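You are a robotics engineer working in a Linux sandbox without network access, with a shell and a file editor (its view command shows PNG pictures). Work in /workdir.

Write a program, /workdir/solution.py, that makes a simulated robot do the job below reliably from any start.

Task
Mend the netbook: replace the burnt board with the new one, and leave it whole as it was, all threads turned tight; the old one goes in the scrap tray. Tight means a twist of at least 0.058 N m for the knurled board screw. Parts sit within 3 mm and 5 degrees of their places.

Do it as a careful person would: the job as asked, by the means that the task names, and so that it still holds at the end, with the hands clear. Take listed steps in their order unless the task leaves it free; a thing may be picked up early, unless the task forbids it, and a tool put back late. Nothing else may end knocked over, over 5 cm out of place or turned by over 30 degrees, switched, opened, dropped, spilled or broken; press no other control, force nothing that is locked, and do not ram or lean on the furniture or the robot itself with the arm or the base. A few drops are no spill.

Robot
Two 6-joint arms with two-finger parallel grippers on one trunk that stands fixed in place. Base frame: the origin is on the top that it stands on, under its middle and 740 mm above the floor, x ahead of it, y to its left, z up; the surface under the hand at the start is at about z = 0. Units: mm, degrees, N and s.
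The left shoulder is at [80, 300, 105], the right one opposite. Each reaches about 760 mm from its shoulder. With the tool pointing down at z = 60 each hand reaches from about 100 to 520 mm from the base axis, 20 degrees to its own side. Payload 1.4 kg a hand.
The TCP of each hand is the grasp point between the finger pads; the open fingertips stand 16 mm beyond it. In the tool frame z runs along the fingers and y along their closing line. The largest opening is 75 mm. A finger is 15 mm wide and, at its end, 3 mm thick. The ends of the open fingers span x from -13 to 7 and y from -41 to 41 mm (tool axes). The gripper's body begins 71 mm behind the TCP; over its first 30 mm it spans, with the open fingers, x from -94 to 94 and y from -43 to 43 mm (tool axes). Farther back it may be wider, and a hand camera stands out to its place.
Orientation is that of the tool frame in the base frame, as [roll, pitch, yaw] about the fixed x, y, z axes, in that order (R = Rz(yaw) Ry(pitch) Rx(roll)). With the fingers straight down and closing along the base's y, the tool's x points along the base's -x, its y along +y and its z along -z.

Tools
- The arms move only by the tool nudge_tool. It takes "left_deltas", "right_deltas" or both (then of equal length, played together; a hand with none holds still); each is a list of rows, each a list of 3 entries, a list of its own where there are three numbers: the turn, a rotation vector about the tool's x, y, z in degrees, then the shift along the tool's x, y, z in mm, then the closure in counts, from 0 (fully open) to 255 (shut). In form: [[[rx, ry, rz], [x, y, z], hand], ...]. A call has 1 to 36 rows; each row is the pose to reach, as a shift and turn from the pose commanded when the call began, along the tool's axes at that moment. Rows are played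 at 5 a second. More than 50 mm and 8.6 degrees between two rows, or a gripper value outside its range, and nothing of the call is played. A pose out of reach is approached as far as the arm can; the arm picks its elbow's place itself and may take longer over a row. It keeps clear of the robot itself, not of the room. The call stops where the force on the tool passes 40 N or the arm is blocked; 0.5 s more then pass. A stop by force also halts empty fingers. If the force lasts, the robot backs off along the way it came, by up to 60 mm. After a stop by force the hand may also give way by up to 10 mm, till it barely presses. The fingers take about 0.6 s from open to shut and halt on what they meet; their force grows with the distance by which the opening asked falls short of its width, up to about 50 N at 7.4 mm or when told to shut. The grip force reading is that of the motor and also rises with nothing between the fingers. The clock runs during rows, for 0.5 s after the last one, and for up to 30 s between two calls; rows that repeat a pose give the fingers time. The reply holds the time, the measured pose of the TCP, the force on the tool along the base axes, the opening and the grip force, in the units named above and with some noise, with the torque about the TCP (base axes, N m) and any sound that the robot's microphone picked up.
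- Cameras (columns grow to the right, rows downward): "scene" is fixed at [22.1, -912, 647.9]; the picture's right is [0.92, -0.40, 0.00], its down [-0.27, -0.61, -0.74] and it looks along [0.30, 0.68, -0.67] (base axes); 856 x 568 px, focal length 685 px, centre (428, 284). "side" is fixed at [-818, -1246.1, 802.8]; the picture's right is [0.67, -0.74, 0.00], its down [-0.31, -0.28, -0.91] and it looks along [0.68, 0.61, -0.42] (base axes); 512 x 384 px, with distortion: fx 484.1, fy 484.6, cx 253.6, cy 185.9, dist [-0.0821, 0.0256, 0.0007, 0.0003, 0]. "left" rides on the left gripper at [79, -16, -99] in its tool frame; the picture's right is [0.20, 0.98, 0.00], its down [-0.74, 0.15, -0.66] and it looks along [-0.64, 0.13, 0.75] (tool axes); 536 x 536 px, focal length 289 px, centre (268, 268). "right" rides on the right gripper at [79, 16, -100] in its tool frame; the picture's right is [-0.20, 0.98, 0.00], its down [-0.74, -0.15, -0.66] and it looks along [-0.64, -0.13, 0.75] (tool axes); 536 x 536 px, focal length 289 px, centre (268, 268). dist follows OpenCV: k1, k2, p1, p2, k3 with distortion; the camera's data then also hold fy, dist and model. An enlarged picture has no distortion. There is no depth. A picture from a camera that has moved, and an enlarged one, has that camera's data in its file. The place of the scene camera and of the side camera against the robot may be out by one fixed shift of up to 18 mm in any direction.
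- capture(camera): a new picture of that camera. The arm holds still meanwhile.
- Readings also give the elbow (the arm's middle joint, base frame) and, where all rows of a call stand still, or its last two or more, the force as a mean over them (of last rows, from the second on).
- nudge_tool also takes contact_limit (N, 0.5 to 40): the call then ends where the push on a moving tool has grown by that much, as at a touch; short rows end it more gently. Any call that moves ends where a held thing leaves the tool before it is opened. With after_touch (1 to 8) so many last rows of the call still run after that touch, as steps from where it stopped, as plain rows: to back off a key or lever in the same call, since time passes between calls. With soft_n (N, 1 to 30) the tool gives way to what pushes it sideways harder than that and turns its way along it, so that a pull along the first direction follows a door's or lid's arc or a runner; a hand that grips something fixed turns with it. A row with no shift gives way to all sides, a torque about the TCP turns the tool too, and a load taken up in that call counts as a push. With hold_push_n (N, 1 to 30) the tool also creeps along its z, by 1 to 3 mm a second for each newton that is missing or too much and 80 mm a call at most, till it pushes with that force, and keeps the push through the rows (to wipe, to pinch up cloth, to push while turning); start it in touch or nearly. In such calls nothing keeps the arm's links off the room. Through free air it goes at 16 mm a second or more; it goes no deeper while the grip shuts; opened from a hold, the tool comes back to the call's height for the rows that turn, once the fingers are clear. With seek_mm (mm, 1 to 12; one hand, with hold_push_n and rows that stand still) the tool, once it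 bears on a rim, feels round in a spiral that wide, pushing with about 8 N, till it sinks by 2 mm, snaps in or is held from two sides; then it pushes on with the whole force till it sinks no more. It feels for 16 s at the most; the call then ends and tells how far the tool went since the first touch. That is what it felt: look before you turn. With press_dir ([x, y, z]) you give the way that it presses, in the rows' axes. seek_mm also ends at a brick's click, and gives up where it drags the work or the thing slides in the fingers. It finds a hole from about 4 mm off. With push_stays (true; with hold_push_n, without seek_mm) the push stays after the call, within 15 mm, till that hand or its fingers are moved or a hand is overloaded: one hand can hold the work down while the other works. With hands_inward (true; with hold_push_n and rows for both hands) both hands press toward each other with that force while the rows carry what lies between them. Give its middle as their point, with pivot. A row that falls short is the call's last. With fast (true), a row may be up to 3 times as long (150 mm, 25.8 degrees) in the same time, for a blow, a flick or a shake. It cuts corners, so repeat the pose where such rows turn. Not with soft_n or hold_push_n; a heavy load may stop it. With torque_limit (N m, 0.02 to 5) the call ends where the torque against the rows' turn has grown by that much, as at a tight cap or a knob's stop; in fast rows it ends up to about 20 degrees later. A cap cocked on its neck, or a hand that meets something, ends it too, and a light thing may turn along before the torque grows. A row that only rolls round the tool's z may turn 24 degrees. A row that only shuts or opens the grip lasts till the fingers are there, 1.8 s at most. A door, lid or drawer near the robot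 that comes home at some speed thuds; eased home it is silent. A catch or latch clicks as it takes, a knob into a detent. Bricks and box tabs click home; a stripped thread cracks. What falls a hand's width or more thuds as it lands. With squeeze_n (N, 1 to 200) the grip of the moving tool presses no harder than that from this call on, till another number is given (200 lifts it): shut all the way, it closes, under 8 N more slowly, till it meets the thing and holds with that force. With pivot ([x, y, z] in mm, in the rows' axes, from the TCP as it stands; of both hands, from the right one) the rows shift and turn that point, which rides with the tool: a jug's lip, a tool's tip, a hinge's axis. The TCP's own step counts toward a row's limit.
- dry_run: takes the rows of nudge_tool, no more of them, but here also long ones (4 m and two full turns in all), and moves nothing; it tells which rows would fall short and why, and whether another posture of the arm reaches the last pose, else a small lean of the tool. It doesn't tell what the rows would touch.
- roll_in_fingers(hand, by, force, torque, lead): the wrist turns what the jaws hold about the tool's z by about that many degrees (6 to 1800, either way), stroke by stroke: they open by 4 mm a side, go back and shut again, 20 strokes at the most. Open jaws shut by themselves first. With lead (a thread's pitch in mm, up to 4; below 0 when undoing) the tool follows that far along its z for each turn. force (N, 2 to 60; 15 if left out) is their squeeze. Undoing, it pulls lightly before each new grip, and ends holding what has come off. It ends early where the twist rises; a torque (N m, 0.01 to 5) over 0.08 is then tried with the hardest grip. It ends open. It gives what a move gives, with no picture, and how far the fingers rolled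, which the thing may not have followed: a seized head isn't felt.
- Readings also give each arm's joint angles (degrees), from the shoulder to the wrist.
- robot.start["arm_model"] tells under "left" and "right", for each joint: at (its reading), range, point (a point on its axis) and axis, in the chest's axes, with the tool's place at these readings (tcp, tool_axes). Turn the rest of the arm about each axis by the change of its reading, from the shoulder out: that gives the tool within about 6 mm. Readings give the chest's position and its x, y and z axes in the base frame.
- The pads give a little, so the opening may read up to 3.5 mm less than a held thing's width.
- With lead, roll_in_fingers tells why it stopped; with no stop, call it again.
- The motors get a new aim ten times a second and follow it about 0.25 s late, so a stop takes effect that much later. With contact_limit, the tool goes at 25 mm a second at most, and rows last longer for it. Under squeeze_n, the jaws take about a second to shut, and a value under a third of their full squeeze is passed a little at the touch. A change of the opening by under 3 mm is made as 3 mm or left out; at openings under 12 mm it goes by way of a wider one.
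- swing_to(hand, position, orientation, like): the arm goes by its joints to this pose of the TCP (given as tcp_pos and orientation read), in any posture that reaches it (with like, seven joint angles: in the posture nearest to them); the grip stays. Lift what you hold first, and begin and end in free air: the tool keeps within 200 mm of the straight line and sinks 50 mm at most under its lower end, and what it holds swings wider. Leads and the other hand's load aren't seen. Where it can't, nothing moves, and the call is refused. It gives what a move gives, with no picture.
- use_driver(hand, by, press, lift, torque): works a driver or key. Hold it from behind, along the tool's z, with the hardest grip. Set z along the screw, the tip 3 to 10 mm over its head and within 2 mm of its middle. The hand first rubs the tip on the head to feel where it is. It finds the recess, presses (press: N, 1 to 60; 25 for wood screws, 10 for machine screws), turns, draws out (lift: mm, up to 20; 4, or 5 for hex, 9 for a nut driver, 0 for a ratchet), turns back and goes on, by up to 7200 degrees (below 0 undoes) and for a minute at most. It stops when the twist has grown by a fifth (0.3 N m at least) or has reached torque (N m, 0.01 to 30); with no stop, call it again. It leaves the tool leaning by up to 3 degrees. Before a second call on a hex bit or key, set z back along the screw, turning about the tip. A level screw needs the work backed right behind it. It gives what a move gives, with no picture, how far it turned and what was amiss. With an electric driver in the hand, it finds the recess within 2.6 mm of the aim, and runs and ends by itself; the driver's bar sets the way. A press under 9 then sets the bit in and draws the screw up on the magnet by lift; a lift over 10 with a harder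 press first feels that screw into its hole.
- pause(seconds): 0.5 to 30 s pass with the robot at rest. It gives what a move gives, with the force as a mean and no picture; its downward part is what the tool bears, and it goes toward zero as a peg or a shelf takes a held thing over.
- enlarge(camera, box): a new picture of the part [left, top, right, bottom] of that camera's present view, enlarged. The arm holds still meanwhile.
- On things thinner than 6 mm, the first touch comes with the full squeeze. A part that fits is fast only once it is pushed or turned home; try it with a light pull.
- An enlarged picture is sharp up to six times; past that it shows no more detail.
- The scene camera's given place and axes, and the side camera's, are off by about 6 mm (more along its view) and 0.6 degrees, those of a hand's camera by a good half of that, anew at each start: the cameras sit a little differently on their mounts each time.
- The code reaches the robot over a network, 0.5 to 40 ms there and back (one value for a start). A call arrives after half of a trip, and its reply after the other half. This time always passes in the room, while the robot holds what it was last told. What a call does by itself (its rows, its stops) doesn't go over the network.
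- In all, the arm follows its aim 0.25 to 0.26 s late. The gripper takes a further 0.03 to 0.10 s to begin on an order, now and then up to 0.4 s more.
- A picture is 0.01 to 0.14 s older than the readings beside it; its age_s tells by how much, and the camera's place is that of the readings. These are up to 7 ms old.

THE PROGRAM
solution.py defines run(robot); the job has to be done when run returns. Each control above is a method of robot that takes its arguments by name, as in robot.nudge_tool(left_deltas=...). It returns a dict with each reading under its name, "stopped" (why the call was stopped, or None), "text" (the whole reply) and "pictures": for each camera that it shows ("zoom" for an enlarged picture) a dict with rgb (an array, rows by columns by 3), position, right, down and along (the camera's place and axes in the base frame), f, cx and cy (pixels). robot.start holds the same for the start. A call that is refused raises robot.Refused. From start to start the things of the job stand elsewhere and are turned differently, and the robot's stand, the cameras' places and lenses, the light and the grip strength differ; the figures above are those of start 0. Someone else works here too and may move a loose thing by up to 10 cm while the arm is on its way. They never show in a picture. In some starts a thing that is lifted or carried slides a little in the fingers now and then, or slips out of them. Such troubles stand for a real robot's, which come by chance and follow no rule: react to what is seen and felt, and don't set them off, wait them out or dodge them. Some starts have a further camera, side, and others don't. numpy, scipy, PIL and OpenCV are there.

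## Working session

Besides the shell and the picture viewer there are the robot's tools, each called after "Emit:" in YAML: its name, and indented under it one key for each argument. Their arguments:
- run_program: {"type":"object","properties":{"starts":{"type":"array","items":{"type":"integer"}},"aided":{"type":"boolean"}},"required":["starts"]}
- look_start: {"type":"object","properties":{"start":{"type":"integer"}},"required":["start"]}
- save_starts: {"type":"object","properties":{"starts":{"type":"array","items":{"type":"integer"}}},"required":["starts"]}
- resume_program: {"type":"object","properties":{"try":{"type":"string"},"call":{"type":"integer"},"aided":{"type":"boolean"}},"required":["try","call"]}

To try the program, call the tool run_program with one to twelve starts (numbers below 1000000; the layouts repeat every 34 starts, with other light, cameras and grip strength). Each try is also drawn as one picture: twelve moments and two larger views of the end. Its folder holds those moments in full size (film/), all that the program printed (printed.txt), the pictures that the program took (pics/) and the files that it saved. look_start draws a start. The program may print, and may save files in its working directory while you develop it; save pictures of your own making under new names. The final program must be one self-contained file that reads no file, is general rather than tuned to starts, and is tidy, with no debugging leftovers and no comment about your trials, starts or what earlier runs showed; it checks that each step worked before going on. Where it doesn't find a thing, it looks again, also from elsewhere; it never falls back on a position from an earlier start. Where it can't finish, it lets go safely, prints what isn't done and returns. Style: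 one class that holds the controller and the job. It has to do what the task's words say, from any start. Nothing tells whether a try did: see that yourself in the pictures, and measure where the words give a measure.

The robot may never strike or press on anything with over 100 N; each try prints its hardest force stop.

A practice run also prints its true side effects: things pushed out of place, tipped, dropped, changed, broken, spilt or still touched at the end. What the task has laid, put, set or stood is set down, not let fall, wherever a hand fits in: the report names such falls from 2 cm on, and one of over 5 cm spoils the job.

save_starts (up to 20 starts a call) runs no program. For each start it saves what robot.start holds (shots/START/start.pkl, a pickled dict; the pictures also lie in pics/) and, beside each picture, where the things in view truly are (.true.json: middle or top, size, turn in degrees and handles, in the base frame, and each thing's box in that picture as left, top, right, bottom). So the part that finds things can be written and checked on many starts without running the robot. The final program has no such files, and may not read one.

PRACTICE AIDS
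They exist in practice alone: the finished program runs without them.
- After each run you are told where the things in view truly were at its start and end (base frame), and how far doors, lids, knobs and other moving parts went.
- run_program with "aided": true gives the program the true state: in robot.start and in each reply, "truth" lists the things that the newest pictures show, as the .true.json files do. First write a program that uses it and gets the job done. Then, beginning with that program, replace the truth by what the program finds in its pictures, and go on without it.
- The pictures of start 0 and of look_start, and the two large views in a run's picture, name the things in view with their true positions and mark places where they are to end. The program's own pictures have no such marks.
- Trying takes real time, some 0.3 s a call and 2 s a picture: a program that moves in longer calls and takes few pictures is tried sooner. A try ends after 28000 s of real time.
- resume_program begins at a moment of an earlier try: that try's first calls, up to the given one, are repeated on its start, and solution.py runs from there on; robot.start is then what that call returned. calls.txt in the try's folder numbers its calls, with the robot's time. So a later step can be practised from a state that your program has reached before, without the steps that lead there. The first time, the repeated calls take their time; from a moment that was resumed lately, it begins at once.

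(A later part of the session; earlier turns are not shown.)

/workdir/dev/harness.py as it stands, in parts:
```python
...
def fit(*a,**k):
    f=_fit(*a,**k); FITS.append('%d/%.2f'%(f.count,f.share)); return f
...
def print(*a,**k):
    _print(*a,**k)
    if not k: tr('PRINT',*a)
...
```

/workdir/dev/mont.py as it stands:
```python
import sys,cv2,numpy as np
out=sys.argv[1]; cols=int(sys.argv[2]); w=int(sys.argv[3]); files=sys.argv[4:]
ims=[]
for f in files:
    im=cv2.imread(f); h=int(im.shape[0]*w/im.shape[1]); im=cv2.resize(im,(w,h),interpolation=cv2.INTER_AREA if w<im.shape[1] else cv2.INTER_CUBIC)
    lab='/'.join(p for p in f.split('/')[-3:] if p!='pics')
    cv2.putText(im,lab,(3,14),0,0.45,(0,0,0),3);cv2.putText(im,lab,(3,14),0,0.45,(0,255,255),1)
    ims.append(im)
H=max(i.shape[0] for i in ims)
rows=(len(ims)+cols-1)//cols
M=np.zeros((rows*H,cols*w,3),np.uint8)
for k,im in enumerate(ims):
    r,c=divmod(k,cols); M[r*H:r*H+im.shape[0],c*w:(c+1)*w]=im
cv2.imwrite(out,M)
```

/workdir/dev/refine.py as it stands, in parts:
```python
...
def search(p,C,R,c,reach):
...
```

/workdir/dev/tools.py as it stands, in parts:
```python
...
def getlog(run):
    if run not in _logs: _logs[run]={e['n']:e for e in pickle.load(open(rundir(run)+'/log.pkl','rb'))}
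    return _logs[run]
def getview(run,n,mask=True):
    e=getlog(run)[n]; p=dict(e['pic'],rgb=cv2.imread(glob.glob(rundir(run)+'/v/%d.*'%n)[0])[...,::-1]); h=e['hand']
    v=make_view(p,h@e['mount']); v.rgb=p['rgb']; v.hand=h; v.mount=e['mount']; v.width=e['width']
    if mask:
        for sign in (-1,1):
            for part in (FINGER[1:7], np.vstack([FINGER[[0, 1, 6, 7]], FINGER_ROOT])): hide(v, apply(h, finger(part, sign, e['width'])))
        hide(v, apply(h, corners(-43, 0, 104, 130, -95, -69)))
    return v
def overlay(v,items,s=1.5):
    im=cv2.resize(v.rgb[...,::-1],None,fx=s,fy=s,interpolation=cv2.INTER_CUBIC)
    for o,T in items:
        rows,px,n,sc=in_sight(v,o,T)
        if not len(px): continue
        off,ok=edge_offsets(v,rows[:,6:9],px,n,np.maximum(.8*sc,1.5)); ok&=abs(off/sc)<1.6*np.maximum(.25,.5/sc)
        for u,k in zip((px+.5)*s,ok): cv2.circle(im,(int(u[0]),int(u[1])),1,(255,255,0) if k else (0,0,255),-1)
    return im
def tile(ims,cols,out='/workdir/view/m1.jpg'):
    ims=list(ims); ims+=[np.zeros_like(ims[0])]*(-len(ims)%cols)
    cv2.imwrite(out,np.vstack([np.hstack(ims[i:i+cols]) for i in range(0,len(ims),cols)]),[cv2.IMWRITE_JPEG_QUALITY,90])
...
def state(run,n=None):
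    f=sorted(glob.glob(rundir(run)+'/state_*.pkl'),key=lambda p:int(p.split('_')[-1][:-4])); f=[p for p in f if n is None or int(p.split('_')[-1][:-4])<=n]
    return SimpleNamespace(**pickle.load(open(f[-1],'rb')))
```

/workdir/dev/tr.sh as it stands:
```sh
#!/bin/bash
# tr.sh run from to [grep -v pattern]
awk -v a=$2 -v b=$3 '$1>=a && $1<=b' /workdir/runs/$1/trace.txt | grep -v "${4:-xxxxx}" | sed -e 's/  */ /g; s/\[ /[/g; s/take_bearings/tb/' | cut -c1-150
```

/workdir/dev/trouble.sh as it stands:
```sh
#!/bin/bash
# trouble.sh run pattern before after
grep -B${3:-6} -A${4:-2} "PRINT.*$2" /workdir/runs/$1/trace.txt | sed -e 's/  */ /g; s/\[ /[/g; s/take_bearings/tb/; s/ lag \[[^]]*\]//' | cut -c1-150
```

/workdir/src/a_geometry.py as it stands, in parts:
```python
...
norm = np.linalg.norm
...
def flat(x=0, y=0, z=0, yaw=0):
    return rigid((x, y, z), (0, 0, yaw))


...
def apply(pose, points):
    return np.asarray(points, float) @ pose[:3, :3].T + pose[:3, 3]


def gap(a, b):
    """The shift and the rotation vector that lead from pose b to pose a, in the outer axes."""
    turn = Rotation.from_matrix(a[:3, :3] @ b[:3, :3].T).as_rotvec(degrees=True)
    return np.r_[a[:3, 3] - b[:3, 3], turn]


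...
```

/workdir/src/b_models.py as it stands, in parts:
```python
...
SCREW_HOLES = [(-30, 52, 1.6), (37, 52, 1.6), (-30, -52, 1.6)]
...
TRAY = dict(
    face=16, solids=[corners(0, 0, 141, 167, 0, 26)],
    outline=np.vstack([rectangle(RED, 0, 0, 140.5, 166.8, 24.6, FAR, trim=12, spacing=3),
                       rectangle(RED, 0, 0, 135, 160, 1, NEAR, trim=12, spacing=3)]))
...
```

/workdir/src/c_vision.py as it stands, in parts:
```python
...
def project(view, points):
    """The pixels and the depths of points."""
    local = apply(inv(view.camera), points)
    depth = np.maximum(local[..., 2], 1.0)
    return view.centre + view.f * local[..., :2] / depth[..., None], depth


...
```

```bash
cd /workdir; n=$(grep "==== setting screw 2" runs/023_start135/trace.txt | cut -d' ' -f1); dev/tr.sh 023_start135 $((n+18)) $((n+70)) | sed 's/ lag \[[^]]*\]//' | head -42
```

```text
581 see_head 56/1.00 56/1.00 [-0.01 0.02 0. -0. -0. 0.11] at [-39.9 266.51 30.45 0.22 41.6 ] grip [-0.03 -0.18 5.02]
582 lift_screw True
583 travel [72.94 99.59 52.16 0.24 21.37] miss [-1.31 -0.35 -0.14] F [1.7, 0.0, 2.2]
584 tb 341/0.80 [1.49 -0.39 0.19 -0.14 1.13 -0.12] at [75.74 99.55 52.5 0.85 21.67]
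585 see_head 56/1.00 56/1.00 [-0. 0.02 -0. 0. 0. 0.03] at [75.75 99.41 47.48 1.05 10.28] grip [-0.03 -0.16 5.02]
587 tb 310/0.80 [-0.22 -0.05 -0.44 0. 0.05 0.08] at [73.82 99.34 42.38 0.26 21.86]
589 tb 310/0.81 [-0.14 -0.11 -0.04 -0.13 -0.01 -0.06] at [73.86 100.52 42.85 0.18 21.4 ]
591 tb 302/0.80 [-0.44 0.99 -0.22 -0.02 0. 0.1 ] at [71.84 99.75 42.36 0.27 21.41]
593 tb 310/0.80 [0.01 0.5 0.39 0.11 0.01 0.18] at [74.13 100.84 43.5 0.58 21.39]
595 tb 301/0.79 [-0.05 -0.12 -0.51 -0.09 0. -0.12] at [72.61 99.15 42.65 0.29 21.37]
595 line_up calls 9 [0.34 0.42 0.32 -0.12 -0.09 0.01]
600 press (3, 9.0) calls 5 [-0.29 -0.7 -5.51] F [6.4, 1.4, 6.6] over 2.9 False
601 tb 302/0.82 [0.17 -0.68 0.87 0.03 -0.12 -0.05] at [72.48 97.77 38. 0.11 21.41]
602 see_head 56/1.00 56/1.00 [-0.01 0.01 -0. -0. -0. -0.11] at [72.57 97.64 32.98 0.21 9.91] grip [-0.03 -0.15 5.03]
605 ## checkpoint after setting screw 2 t 712.8
605 ==== tightening screw 2
606 travel [72.52 99.91 56.54 0. 138.18] miss [-0.55 1.85 -0.12] F [2.5, 0.8, 1.0]
608 tb 385/0.71 [-0.58 -0.11 0.53 -0.04 -0.24 0.06] at [73. 98.64 57.29 0.53 138.38]
610 tb 374/0.71 [0.52 -0.02 0.74 -0.1 -0.07 0.01] at [73.41 99.82 53.67 0.37 138.39]
610 line_up calls 3 [-0.89 0.09 -1.13 0.18 0.32 -0.21]
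611 see_head FAILED the screw 2 is not where it should be ['15/0.27', '9/0.16']
611 tighten FAILED the screw 2 is not where it should be ['385/0.71', '374/0.71', '15/0.27', '9/0.16']
611 PRINT Trouble in tightening screw 2: the screw 2 is not where it should be.
612 travel [72.52 99.91 56.54 0. 138.03] miss [-1.28 -0.14 -1.12] F [0.6, 0.1, 2.1]
614 tb 395/0.72 [-0.3 0.05 0.71 -0.02 -0.24 0.12] at [73.5 100.1 58.27 0.23 138.43]
616 tb 382/0.73 [-0.03 -0.04 0.29 -0.06 -0.02 0.03] at [72.37 99.35 52.76 0.28 138.15]
616 line_up calls 3 [0.15 0.57 -0.22 0.2 0.2 -0.12]
617 see_head FAILED the screw 2 is not where it should be ['15/0.27', '8/0.14']
617 tighten FAILED the screw 2 is not where it should be ['395/0.72', '382/0.73', '15/0.27', '8/0.14']
617 PRINT Trouble in tightening screw 2: the screw 2 is not where it should be.
618 travel [72.52 99.91 56.54 0. 138.09] miss [-1.19 -0.33 -1.22] F [-0.8, -0.1, 2.1]
620 tb 403/0.72 [-0.17 -0.14 0.82 -0. -0.22 -0.01] at [73.54 100. 58.58 0.21 138.1 ]
622 tb 379/0.72 [-0.32 -0.04 0.26 -0.11 -0.03 0.1 ] at [72.12 99.56 51.65 0.33 138.2 ]
622 line_up calls 3 [0.41 0.36 0.89 0.3 0.13 -0.1 ]
623 see_head FAILED the screw 2 is not where it should be ['15/0.27', '10/0.18']
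623 tighten FAILED the screw 2 is not where it should be ['403/0.72', '379/0.72', '15/0.27', '10/0.18']
623 PRINT Trouble in tightening screw 2: the screw 2 is not where it should be.
624 travel [72.52 99.91 56.54 0. 138.04] miss [-1.09 -0.33 -1.32] F [0.7, 0.3, 2.2]
626 tb 403/0.72 [-0.19 -0.2 0.91 0.06 -0.22 -0.06] at [73.32 100.04 58.67 0.18 138.05]
628 tb 369/0.71 [0.14 0.39 0.19 -0.14 -0.12 0.15] at [72.86 99.93 52.17 0.34 138.2 ]
628 line_up calls 3 [-0.33 -0.02 0.37 0.26 0.22 -0.16]
629 see_head FAILED the screw 2 is not where it should be ['14/0.25', '11/0.20']
```

```bash
cd /workdir; cat > /tmp/a.py <<'E'
exec(open('/workdir/dev/tools.py').read())
run='023_start135'; S=state(run); print(gap(S.new.pose,S.new.seat)); ims=[]
for n in (585,602,611):
    v=getview(run,n); ims.append(v.rgb[...,::-1])
for n in (595,601,608):
    v=getview(run,n); c=project(v,apply(S.new.pose,SCREW_HOLES[1]))[0].astype(int); r=55 if n<605 else 110; ims.append(cv2.resize(v.rgb[c[1]-r:c[1]+r,c[0]-r:c[0]+r,::-1],(536,536),interpolation=cv2.INTER_CUBIC))
tile(ims,3)
L=getlog(run)
for n in range(594,605):
    r=L[n]['reply']
    if 'right_tcp_pos' in r: print(n,r['right_tcp_pos'],r['right_contact_force'],r['right_width'])
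# all insertions
for d in sorted(glob.glob('/workdir/runs/02[23]_*')):
    run=d.split('/')[-1]; S=state(run); T=open(d+'/trace.txt').read().split('\n'); out=[]
    for i,l in enumerate(T):
        if 'press (3, 9.0)' in l:
            m=re.search(r' at \[([^\]]*)\]',T[i+2]); p=np.array(m[1].split(),float)[:3]-[0,0,17.7]; H=apply(S.new.pose,SCREW_HOLES); k=norm(H-p,axis=1).argmin(); out.append('%d:%.1f,%.1f,%.1f'%(k,*(p-H[k])))
    print(run[-3:],' '.join(out))
E
python3 /tmp/a.py
```

```text
[ 0.87 -0.42  0.37  0.4  -0.17 -0.2 ]
594 [402.9, -166.7, 44.1] [5.6, 1.8, -0.7] 8.1
596 [402.7, -167.3, 43.0] [2.3, 1.3, 1.2] 8.1
597 [402.2, -167.3, 41.8] [3.0, 1.1, 1.5] 8.1
598 [403.0, -167.5, 40.3] [-6.1, -2.2, -1.0] 8.1
599 [402.8, -167.6, 39.1] [3.8, 0.1, 2.6] 8.1
600 [402.6, -167.4, 38.6] [6.4, 1.4, 6.6] 8.1
603 [402.6, -167.3, 38.9] [-8.0, -2.6, -0.2] 8.1
604 [402.7, -167.3, 39.0] [-3.8, -1.4, 1.2] 17.1
104 0:1.1,0.3,-5.1 1:0.6,0.1,-5.5 2:1.3,1.4,-0.3 2:0.0,0.0,-3.3
105 0:0.3,-0.7,-3.1 1:0.4,-0.3,-3.1 2:1.8,-1.1,-4.3
109 0:-0.5,-0.0,-1.1 0:-0.0,-0.6,-3.9 1:2.2,-0.8,-6.8 2:0.2,-0.2,-3.7
110 0:1.0,-0.7,-4.5 1:0.9,-0.5,-4.9 2:-0.3,-0.5,-2.7
112 0:0.6,-0.5,-4.8 1:-0.2,-0.5,-4.0 2:-0.5,-0.8,-3.3
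125 0:0.1,0.4,-3.2 1:-0.2,0.6,-3.2 2:0.1,0.5,-3.2
107 0:0.6,-0.2,-3.6 1:-0.3,0.2,-4.0 2:0.0,0.1,-2.7
108 0:-0.6,-0.1,-2.9 1:0.5,-0.4,-3.1 2:-0.5,0.2,-1.5 2:0.6,0.1,-4.5
113 
117 0:0.9,-0.4,-3.7 1:1.1,0.0,-3.8 2:0.9,-0.6,-3.3
119 0:-1.2,-0.3,-0.3 0:0.8,0.2,-3.3 1:-0.1,0.3,-3.2 2:0.1,0.1,-3.4
123 0:-1.4,-0.2,-0.7 0:1.3,-0.2,-3.7 1:1.7,-0.9,-5.9 2:0.6,-0.4,-3.9
124 0:0.2,-0.5,-4.3 1:-0.3,1.2,-2.5 2:1.2,-1.0,-4.5
126 0:-1.0,0.0,-0.6 0:0.3,-0.1,-3.5 1:-0.3,-0.1,-4.5 2:-1.5,-1.3,0.1 2:-0.7,-0.1,-2.8
128 0:-0.9,0.2,-0.3 0:-1.2,-0.9,-0.3 0:0.9,-0.5,-3.3 1:-0.7,-1.3,-2.5 1:1.0,-0.6,-5.4 2:0.1,-0.5,-3.3
131 
133 0:1.0,0.1,-2.5 1:0.6,-0.0,-2.4 2:0.4,0.3,-3.2
135 0:-0.9,0.1,-2.6 1:-0.5,-1.8,-2.2
```

View /workdir/view/m1.jpg

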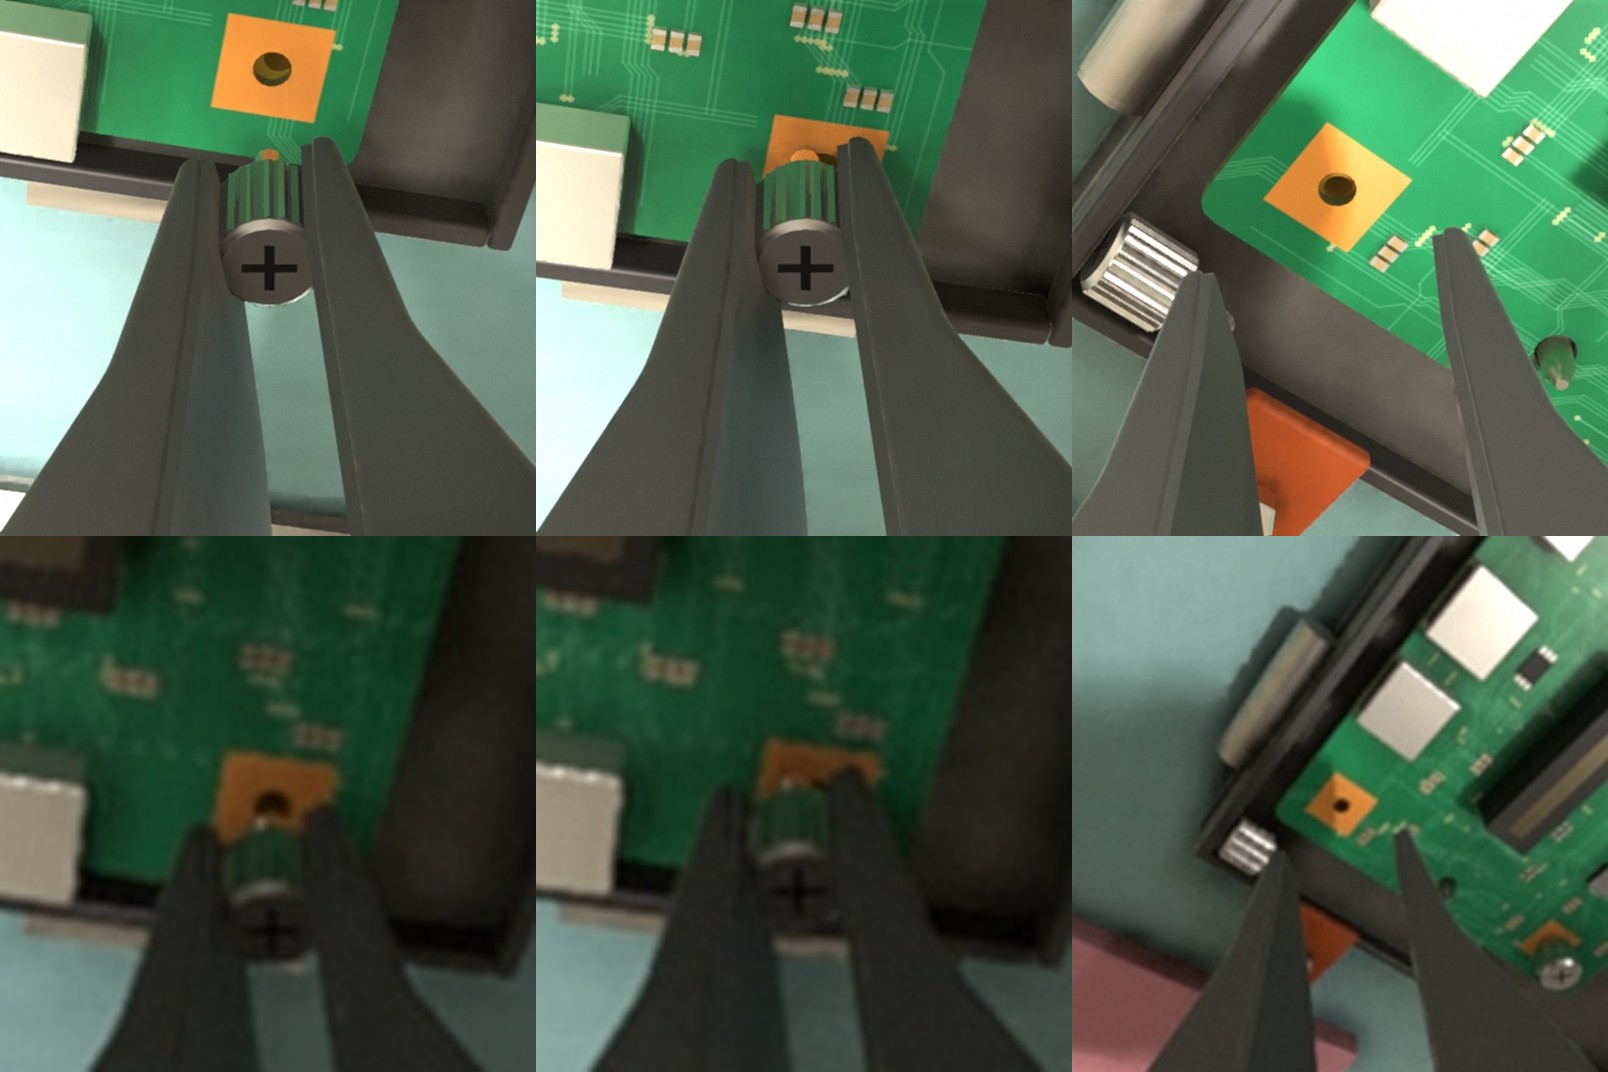

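```bash
cd /workdir; grep -m2 -B5 -A1 "PRINT.*cooler" runs/023_start124/trace.txt | sed -e 's/  */ /g; s/ lag \[[^]]*\]//' | cut -c1-330; grep free_place runs/023_start124/trace.txt; grep -m2 -B7 -A1 "PRINT.*tray" runs/023_start124/trace.txt | sed -e 's/  */ /g; s/ lag \[[^]]*\]//' | cut -c1-150; grep "spot scrap tray True" runs/023_start124/trace.txt | cut -c1-150
```

```text
870 ==== fitting the cooler
871 travel [-252.82 -109.01 110. 0. -75.24] miss [-2.42 6.4 1. ] F [1.2, -2.8, 0.1]
873 spot cooler True 200/0.59 133/0.39 200/0.59 311/0.91 124/0.36 311/0.91 [-253.81 -94.76 2.73 1.27 -164.39]
874 ?? ["right hand out of reach, approached as far as the arm can: row 16 (row 16: the arm would meet the robot's body; short by 4.0 mm and 0.0 degrees)"]
874 travel FAILED right hand out of reach, approached as far as the arm can []
874 PRINT Trouble in fitting the cooler: right hand out of reach, approached as far as the arm can.
875 travel [-251.11 -104.39 110. 0. -74.34] miss [-0.46 0.54 1.94] F [-1.7, 1.8, -1.0]
876 spot cooler True 134/0.83 105/0.31 134/0.83 106/0.31 134/0.83 104/0.31 [-257.38 -2.44 1.55 0.64 -170.13]
877 ?? ["right hand out of reach, approached as far as the arm can: row 9 (row 9: the arm would meet the robot's body; short by 3.0 mm and 2.0 degrees)"]
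877 travel FAILED right hand out of reach, approached as far as the arm can []
877 PRINT Trouble in fitting the cooler: right hand out of reach, approached as far as the arm can.
878 travel [-344.92 -186.83 110. 0. -100. ] miss [ 1.17 -1.93 -0.13] F [0.9, 4.1, -1.9]
41    free_place [-140.42  214.79    0.      0.   -153.  ] 24.141861
67    free_place [-157.08  -73.48    0.      0.    -15.  ] 24.251362
89    free_place [-255.49  -99.76    0.      0.   -165.  ] 23.01173
373    free_place [-356.8  -198.01    0.      0.   -177.  ] 21.875
401    free_place [ -90.36 -253.86    0.      0.    -12.  ] 24.204075
403    free_place [-100.54 -276.52    0.      0.    -15.  ] 24.625
429    free_place [-220.   -307.56    0.      0.     -3.  ] 22.125
455    free_place [-341.75 -327.79    0.      0.   -156.  ] 10.119593
373 refit FAILED the scrap tray is not where it was last seen ['33/0.28', '59/0.54']
373 line_up FAILED the scrap tray is not where it was last seen ['311/0.81', '33/0.28', '59/0.54']
373 free_place [-356.8 -198.01 0. 0. -177. ] 21.875
374 travel [-362.2 -212.55 66.79 8.44 -177.05] miss [ 0.39 0.94 -0.13] F [-0.4, -5.1, -0.6]
375 refit burnt board 331/0.86 [-0.18 -0.08 -0.15 0.19 0.01 -0.16] at [-357.4 -198.87 42.06 0.48 -176.82]
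377 press (3, 16) calls 1 [ 0.65 0.08 -1.45] F [-0.9, -1.1, 8.2] over 2.6 False
381 refit burnt board 350/0.84 [ 0.3 -0.56 0.38 -1.84 0.82 -0.03] at [-358.13 -199.33 8.25 2.21 -177. ]
381 PRINT Trouble in scrapping the burnt board: the scrap tray is not where it was last seen.
382 travel [ 38.08 -236.95 106.79 20. -42.14] miss [ 1.84 -1. -0.56] F [-6.7, 7.3, -2.8]
--
402 travel [ -81.15 -241.31 62.9 8.01 -12.05] miss [0.21 2.44 0.82] F [-3.3, 5.6, -1.6]
403 refit burnt board 313/0.85 [ 1.18 -0.73 0.28 -3.04 -5.3 0.79] at [ -89.38 -257.37 41.66 6.36 -11.01]
403 free_place [-100.54 -276.52 0. 0. -15. ] 24.625
404 travel [ -89.83 -264.99 62.47 2.49 -15.79] miss [-1.57 0.67 -0.45] F [-1.8, 3.7, -1.3]
405 refit burnt board 305/0.83 [ 0. -0.02 -0.03 -0.03 -0.14 -0.01] at [ -98.75 -277.28 42.34 0.68 -14.81]
409 press (3, 16) calls 3 [-0.27 -0.47 -3.05] F [2.0, -1.1, 6.8] over 2.7 False
413 refit burnt board 362/0.87 [ 0.64 0.78 -0.71 -0.52 0.19 0.05] at [ -99.14 -277.54 5.31 0.78 -14.89]
413 PRINT Trouble in scrapping the burnt board: the scrap tray is not where it was last seen.
414 travel [ 37.7 -238.76 106.79 20. -42.34] miss [-0.33 0.88 1.88] F [5.6, -3.9, 1.3]
24    spot scrap tray True 122/0.84 117/0.81 68/0.49 84/0.57 70/0.56 70/0.64 [  55.93 -256.17    3.4     1.31  -12.64]
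362    spot scrap tray True 74/0.46 68/0.56 74/0.46 98/0.64 73/0.46 153/0.97 [  59.01 -255.89    2.75    1.2   -12.95]
384    spot scrap tray True 84/0.69 73/0.45 153/0.97 153/0.97 74/0.46 153/0.97 [  58.3  -256.03    2.9     1.06  -12.97]
416    spot scrap tray True 66/0.55 151/0.97 74/0.46 151/0.97 74/0.46 151/0.97 [  57.58 -256.76    3.24    1.11  -13.13]
440    spot scrap tray True 155/0.98 63/0.53 74/0.46 98/0.64 155/0.98 155/0.98 [  58.4  -256.25    2.81    1.14  -13.05]
465    spot scrap tray True 98/0.64 153/0.98 75/0.47 84/0.69 153/0.98 153/0.98 [  58.45 -256.08    3.12    1.13  -12.98]
```

```bash
cd /workdir; grep -m4 -B4 "PRINT.*rack" runs/023_start133/trace.txt | grep -v "PRINT\|FAILED" | sed -e 's/  */ /g; s/ lag \[[^]]*\]//' | cut -c1-300; dev/trouble.sh 023_start133 flat 9 0; ls runs/023_start133/film; python3 dev/mont.py view/m1.jpg 4 480 runs/023_start133/film/*
```

```text
47 free_place [-335.86 -270.22 0. 0. 75. ] 24.0
49 travel [-345.62 -252.38 59.73 35.13 -104.9 ] miss [-0.86 -1.14 1.48] F [-0.6, 0.0, 2.1]
50 refit new board 247/0.63 [-0.12 0.56 0.29 -0.11 0.19 -0.42] at [-334.94 -268.28 40.68 0.42 75. ]
51 ?? ["right hand out of reach, approached as far as the arm can: row 5 (row 5: the arm would meet the robot's body; short by 3.0 mm and 0.0 degrees)"]
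51 free_place [-323.39 -273.22 0. 0. 63. ] 23.495014
52 travel [-329.43 -254.38 59.45 34.98 -116.48] miss [-0.37 -1.19 0.17] F [-0.1, -0.9, 1.1]
53 refit new board 249/0.64 [-0.24 -0.61 -0.19 -0.24 -0.14 0.11] at [-323.1 -272.56 41.61 0.23 63.57]
54 ?? ["right hand out of reach, approached as far as the arm can: row 6 (row 6: the arm would meet the robot's body; short by 9.0 mm and 0.0 degrees)"]
54 free_place [-310.78 -275.55 0. 0. 66. ] 22.09306
55 travel [-317.49 -256.5 59.74 34.82 -113.59] miss [-0.34 0.62 -0.64] F [-0.9, 0.4, 1.4]
56 refit new board 257/0.66 [ 0.17 -0.04 -0.14 0.22 -0.09 0.27] at [-310.4 -276.27 42.53 0.14 66.01]
57 ?? ["right hand out of reach, approached as far as the arm can: row 6 (row 6: the arm would meet the robot's body; short by 7.0 mm and 0.0 degrees)"]
57 free_place [-221.51 -273.22 0. 0. 102. ] 22.23592
58 travel [-238.28 -261.67 59.81 35.06 -77.86] miss [ 1.76 0.1 -0.26] F [-0.9, -1.8, 0.9]
59 refit new board 269/0.69 [ 0.14 -0.15 -0.04 0.03 0.04 0.11] at [-223.43 -273.64 42.06 0.53 101.39]
60 ?? ["right hand out of reach, approached as far as the arm can: row 5 (row 5: the arm would meet the robot's body; short by 5.0 mm and 0.0 degrees)"]
436 refit scrap tray 0/0.00 94/0.72 [-3.54 0.4 -8.56 -2.05 -8.1 0.11] at [44.98 -261.89 -18.89 8.59 -9.94]
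438 refit burnt board 236/0.68 [-0.05 -0.01 -0.06 0.08 0.06 -0.04] at [41.66 -261.43 18.45 8.29 -9.96]
438 refit scrap tray 93/0.71 [1.65 -0.26 2.06 0.54 0.12 -0.06] at [46.63 -262.15 -16.84 8.31 -9.99]
440 refit burnt board 234/0.67 [0.03 0.03 0.03 0. -0.04 0.03] at [46.32 -262.37 24.01 8.74 -9.93]
440 refit scrap tray 94/0.72 [-0.36 0.05 -1.07 0.03 -0.27 -0.05] at [46.27 -262.1 -17.91 8.56 -10.05]
440 line_up calls 5 [-0.56 0.37 -1.95 0.14 0.15 -0.12]
441 press (3, 16) calls 0 [0. 0. 0.] F [0.9, -4.2, 18.8] over 10.9 False
445 refit burnt board 145/0.37 306/0.81 [-2.78 0.59 0.76 1.27 9.53 -0.16] at [45.8 -261.84 6.31 0.91 -9.58]
446 refit scrap tray 94/0.66 [0.57 -0.11 -0.53 -0.08 -0.19 0.21] at [46.84 -262.21 -18.44 8.77 -9.84]
446 PRINT Trouble in scrapping the burnt board: the burnt board does not lie flat in the tray.
00_0s.png
01_38s.png
02_80s.png
03_120s.png
04_178s.png
05_254s.png
06_401s.png
07_554s.png
08_723s.png
09_848s.png
10_992s.png
11_1159s.png
```

View /workdir/view/m1.jpg

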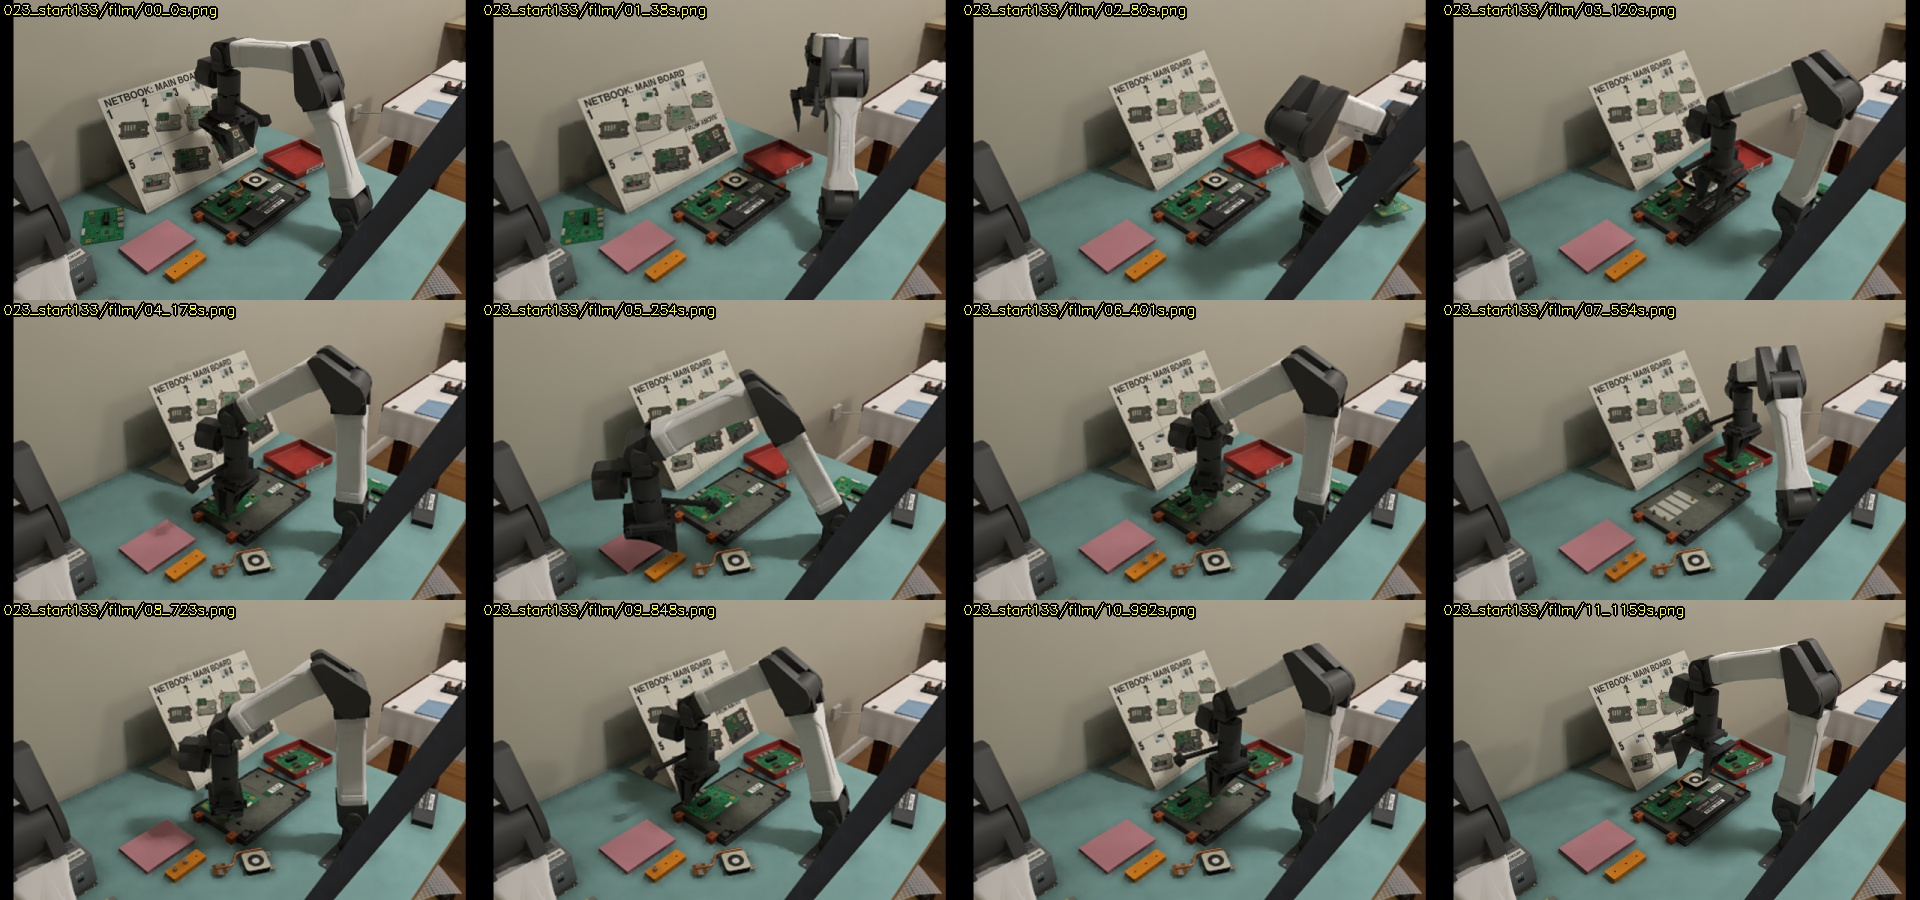

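```bash
cd /workdir; grep -m1 -B3 "refit scrap tray" runs/023_start133/trace.txt | cut -c1-150;  grep "spot scrap tray True" runs/023_start133/trace.txt | cut -c1-150; cat > /tmp/a.py <<'E'
exec(open('/workdir/dev/tools.py').read())
ims=[]
for run,n,T in (('023_start124',373,flat(58.5,-256,3,-13)),('023_start124',362,flat(58.5,-256,3,-13)),('023_start133',436,flat(38,-250,2,-10))):
    v=getview(run,n); f=fit(v,TRAY['outline'],T,(5,5,2,.5,.5,3),8,detail=2); ims.append(overlay(v,[(TRAY['outline'],f.pose)],1.2)); print(f.count,f.share,gap(f.pose,T))
tile(ims,3)
E
python3 /tmp/a.py
```

```text
434    take_bearings 195/0.67 [-0.07  0.62 -0.17 -0.02 -0.1   0.15] at [ 45.53  59.03  43.63   0.12 -90.2 ]
435    travel [  58.5  -251.94   50.48    0.82 -100.  ] miss [-2.67  0.12 -3.86] lag [-0.39  0.26  0.5  -0.15 -0.5  -0.33] F [0.7, -0.8, 1.0]
436    refit burnt board 247/0.71 [ 0.02  0.05  0.01  0.07 -0.12  0.  ] at [  51.3  -262.36   37.52    1.1   -10.  ]
436    refit scrap tray 0/0.00 94/0.72 [-3.54  0.4  -8.56 -2.05 -8.1   0.11] at [  44.98 -261.89  -18.89    8.59   -9.94]
24    spot scrap tray True 52/0.60 35/0.26 84/0.99 16/0.16 76/0.99 66/0.81 [  47.89 -259.4    -8.84    2.59  -10.65]
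423    spot scrap tray True 96/0.81 98/0.67 69/0.46 81/0.60 97/0.87 119/0.79 [  48.52 -262.29  -10.33    0.81   -9.89]
449    spot scrap tray True 94/0.66 71/0.35 81/0.55 108/0.80 68/0.57 93/0.69 [  48.18 -253.07   -3.46    5.41   -9.29]
63 0.4772727272727273 [-3.93 -0.3   5.42 -0.08 -0.17 -0.49]
152 0.9743589743589743 [ 0.48  0.13 -0.17 -0.9   0.6   0.1 ]
126 0.7544910179640718 [ 1.31 -1.87 -0.25 -0.82  0.13  0.15]
```

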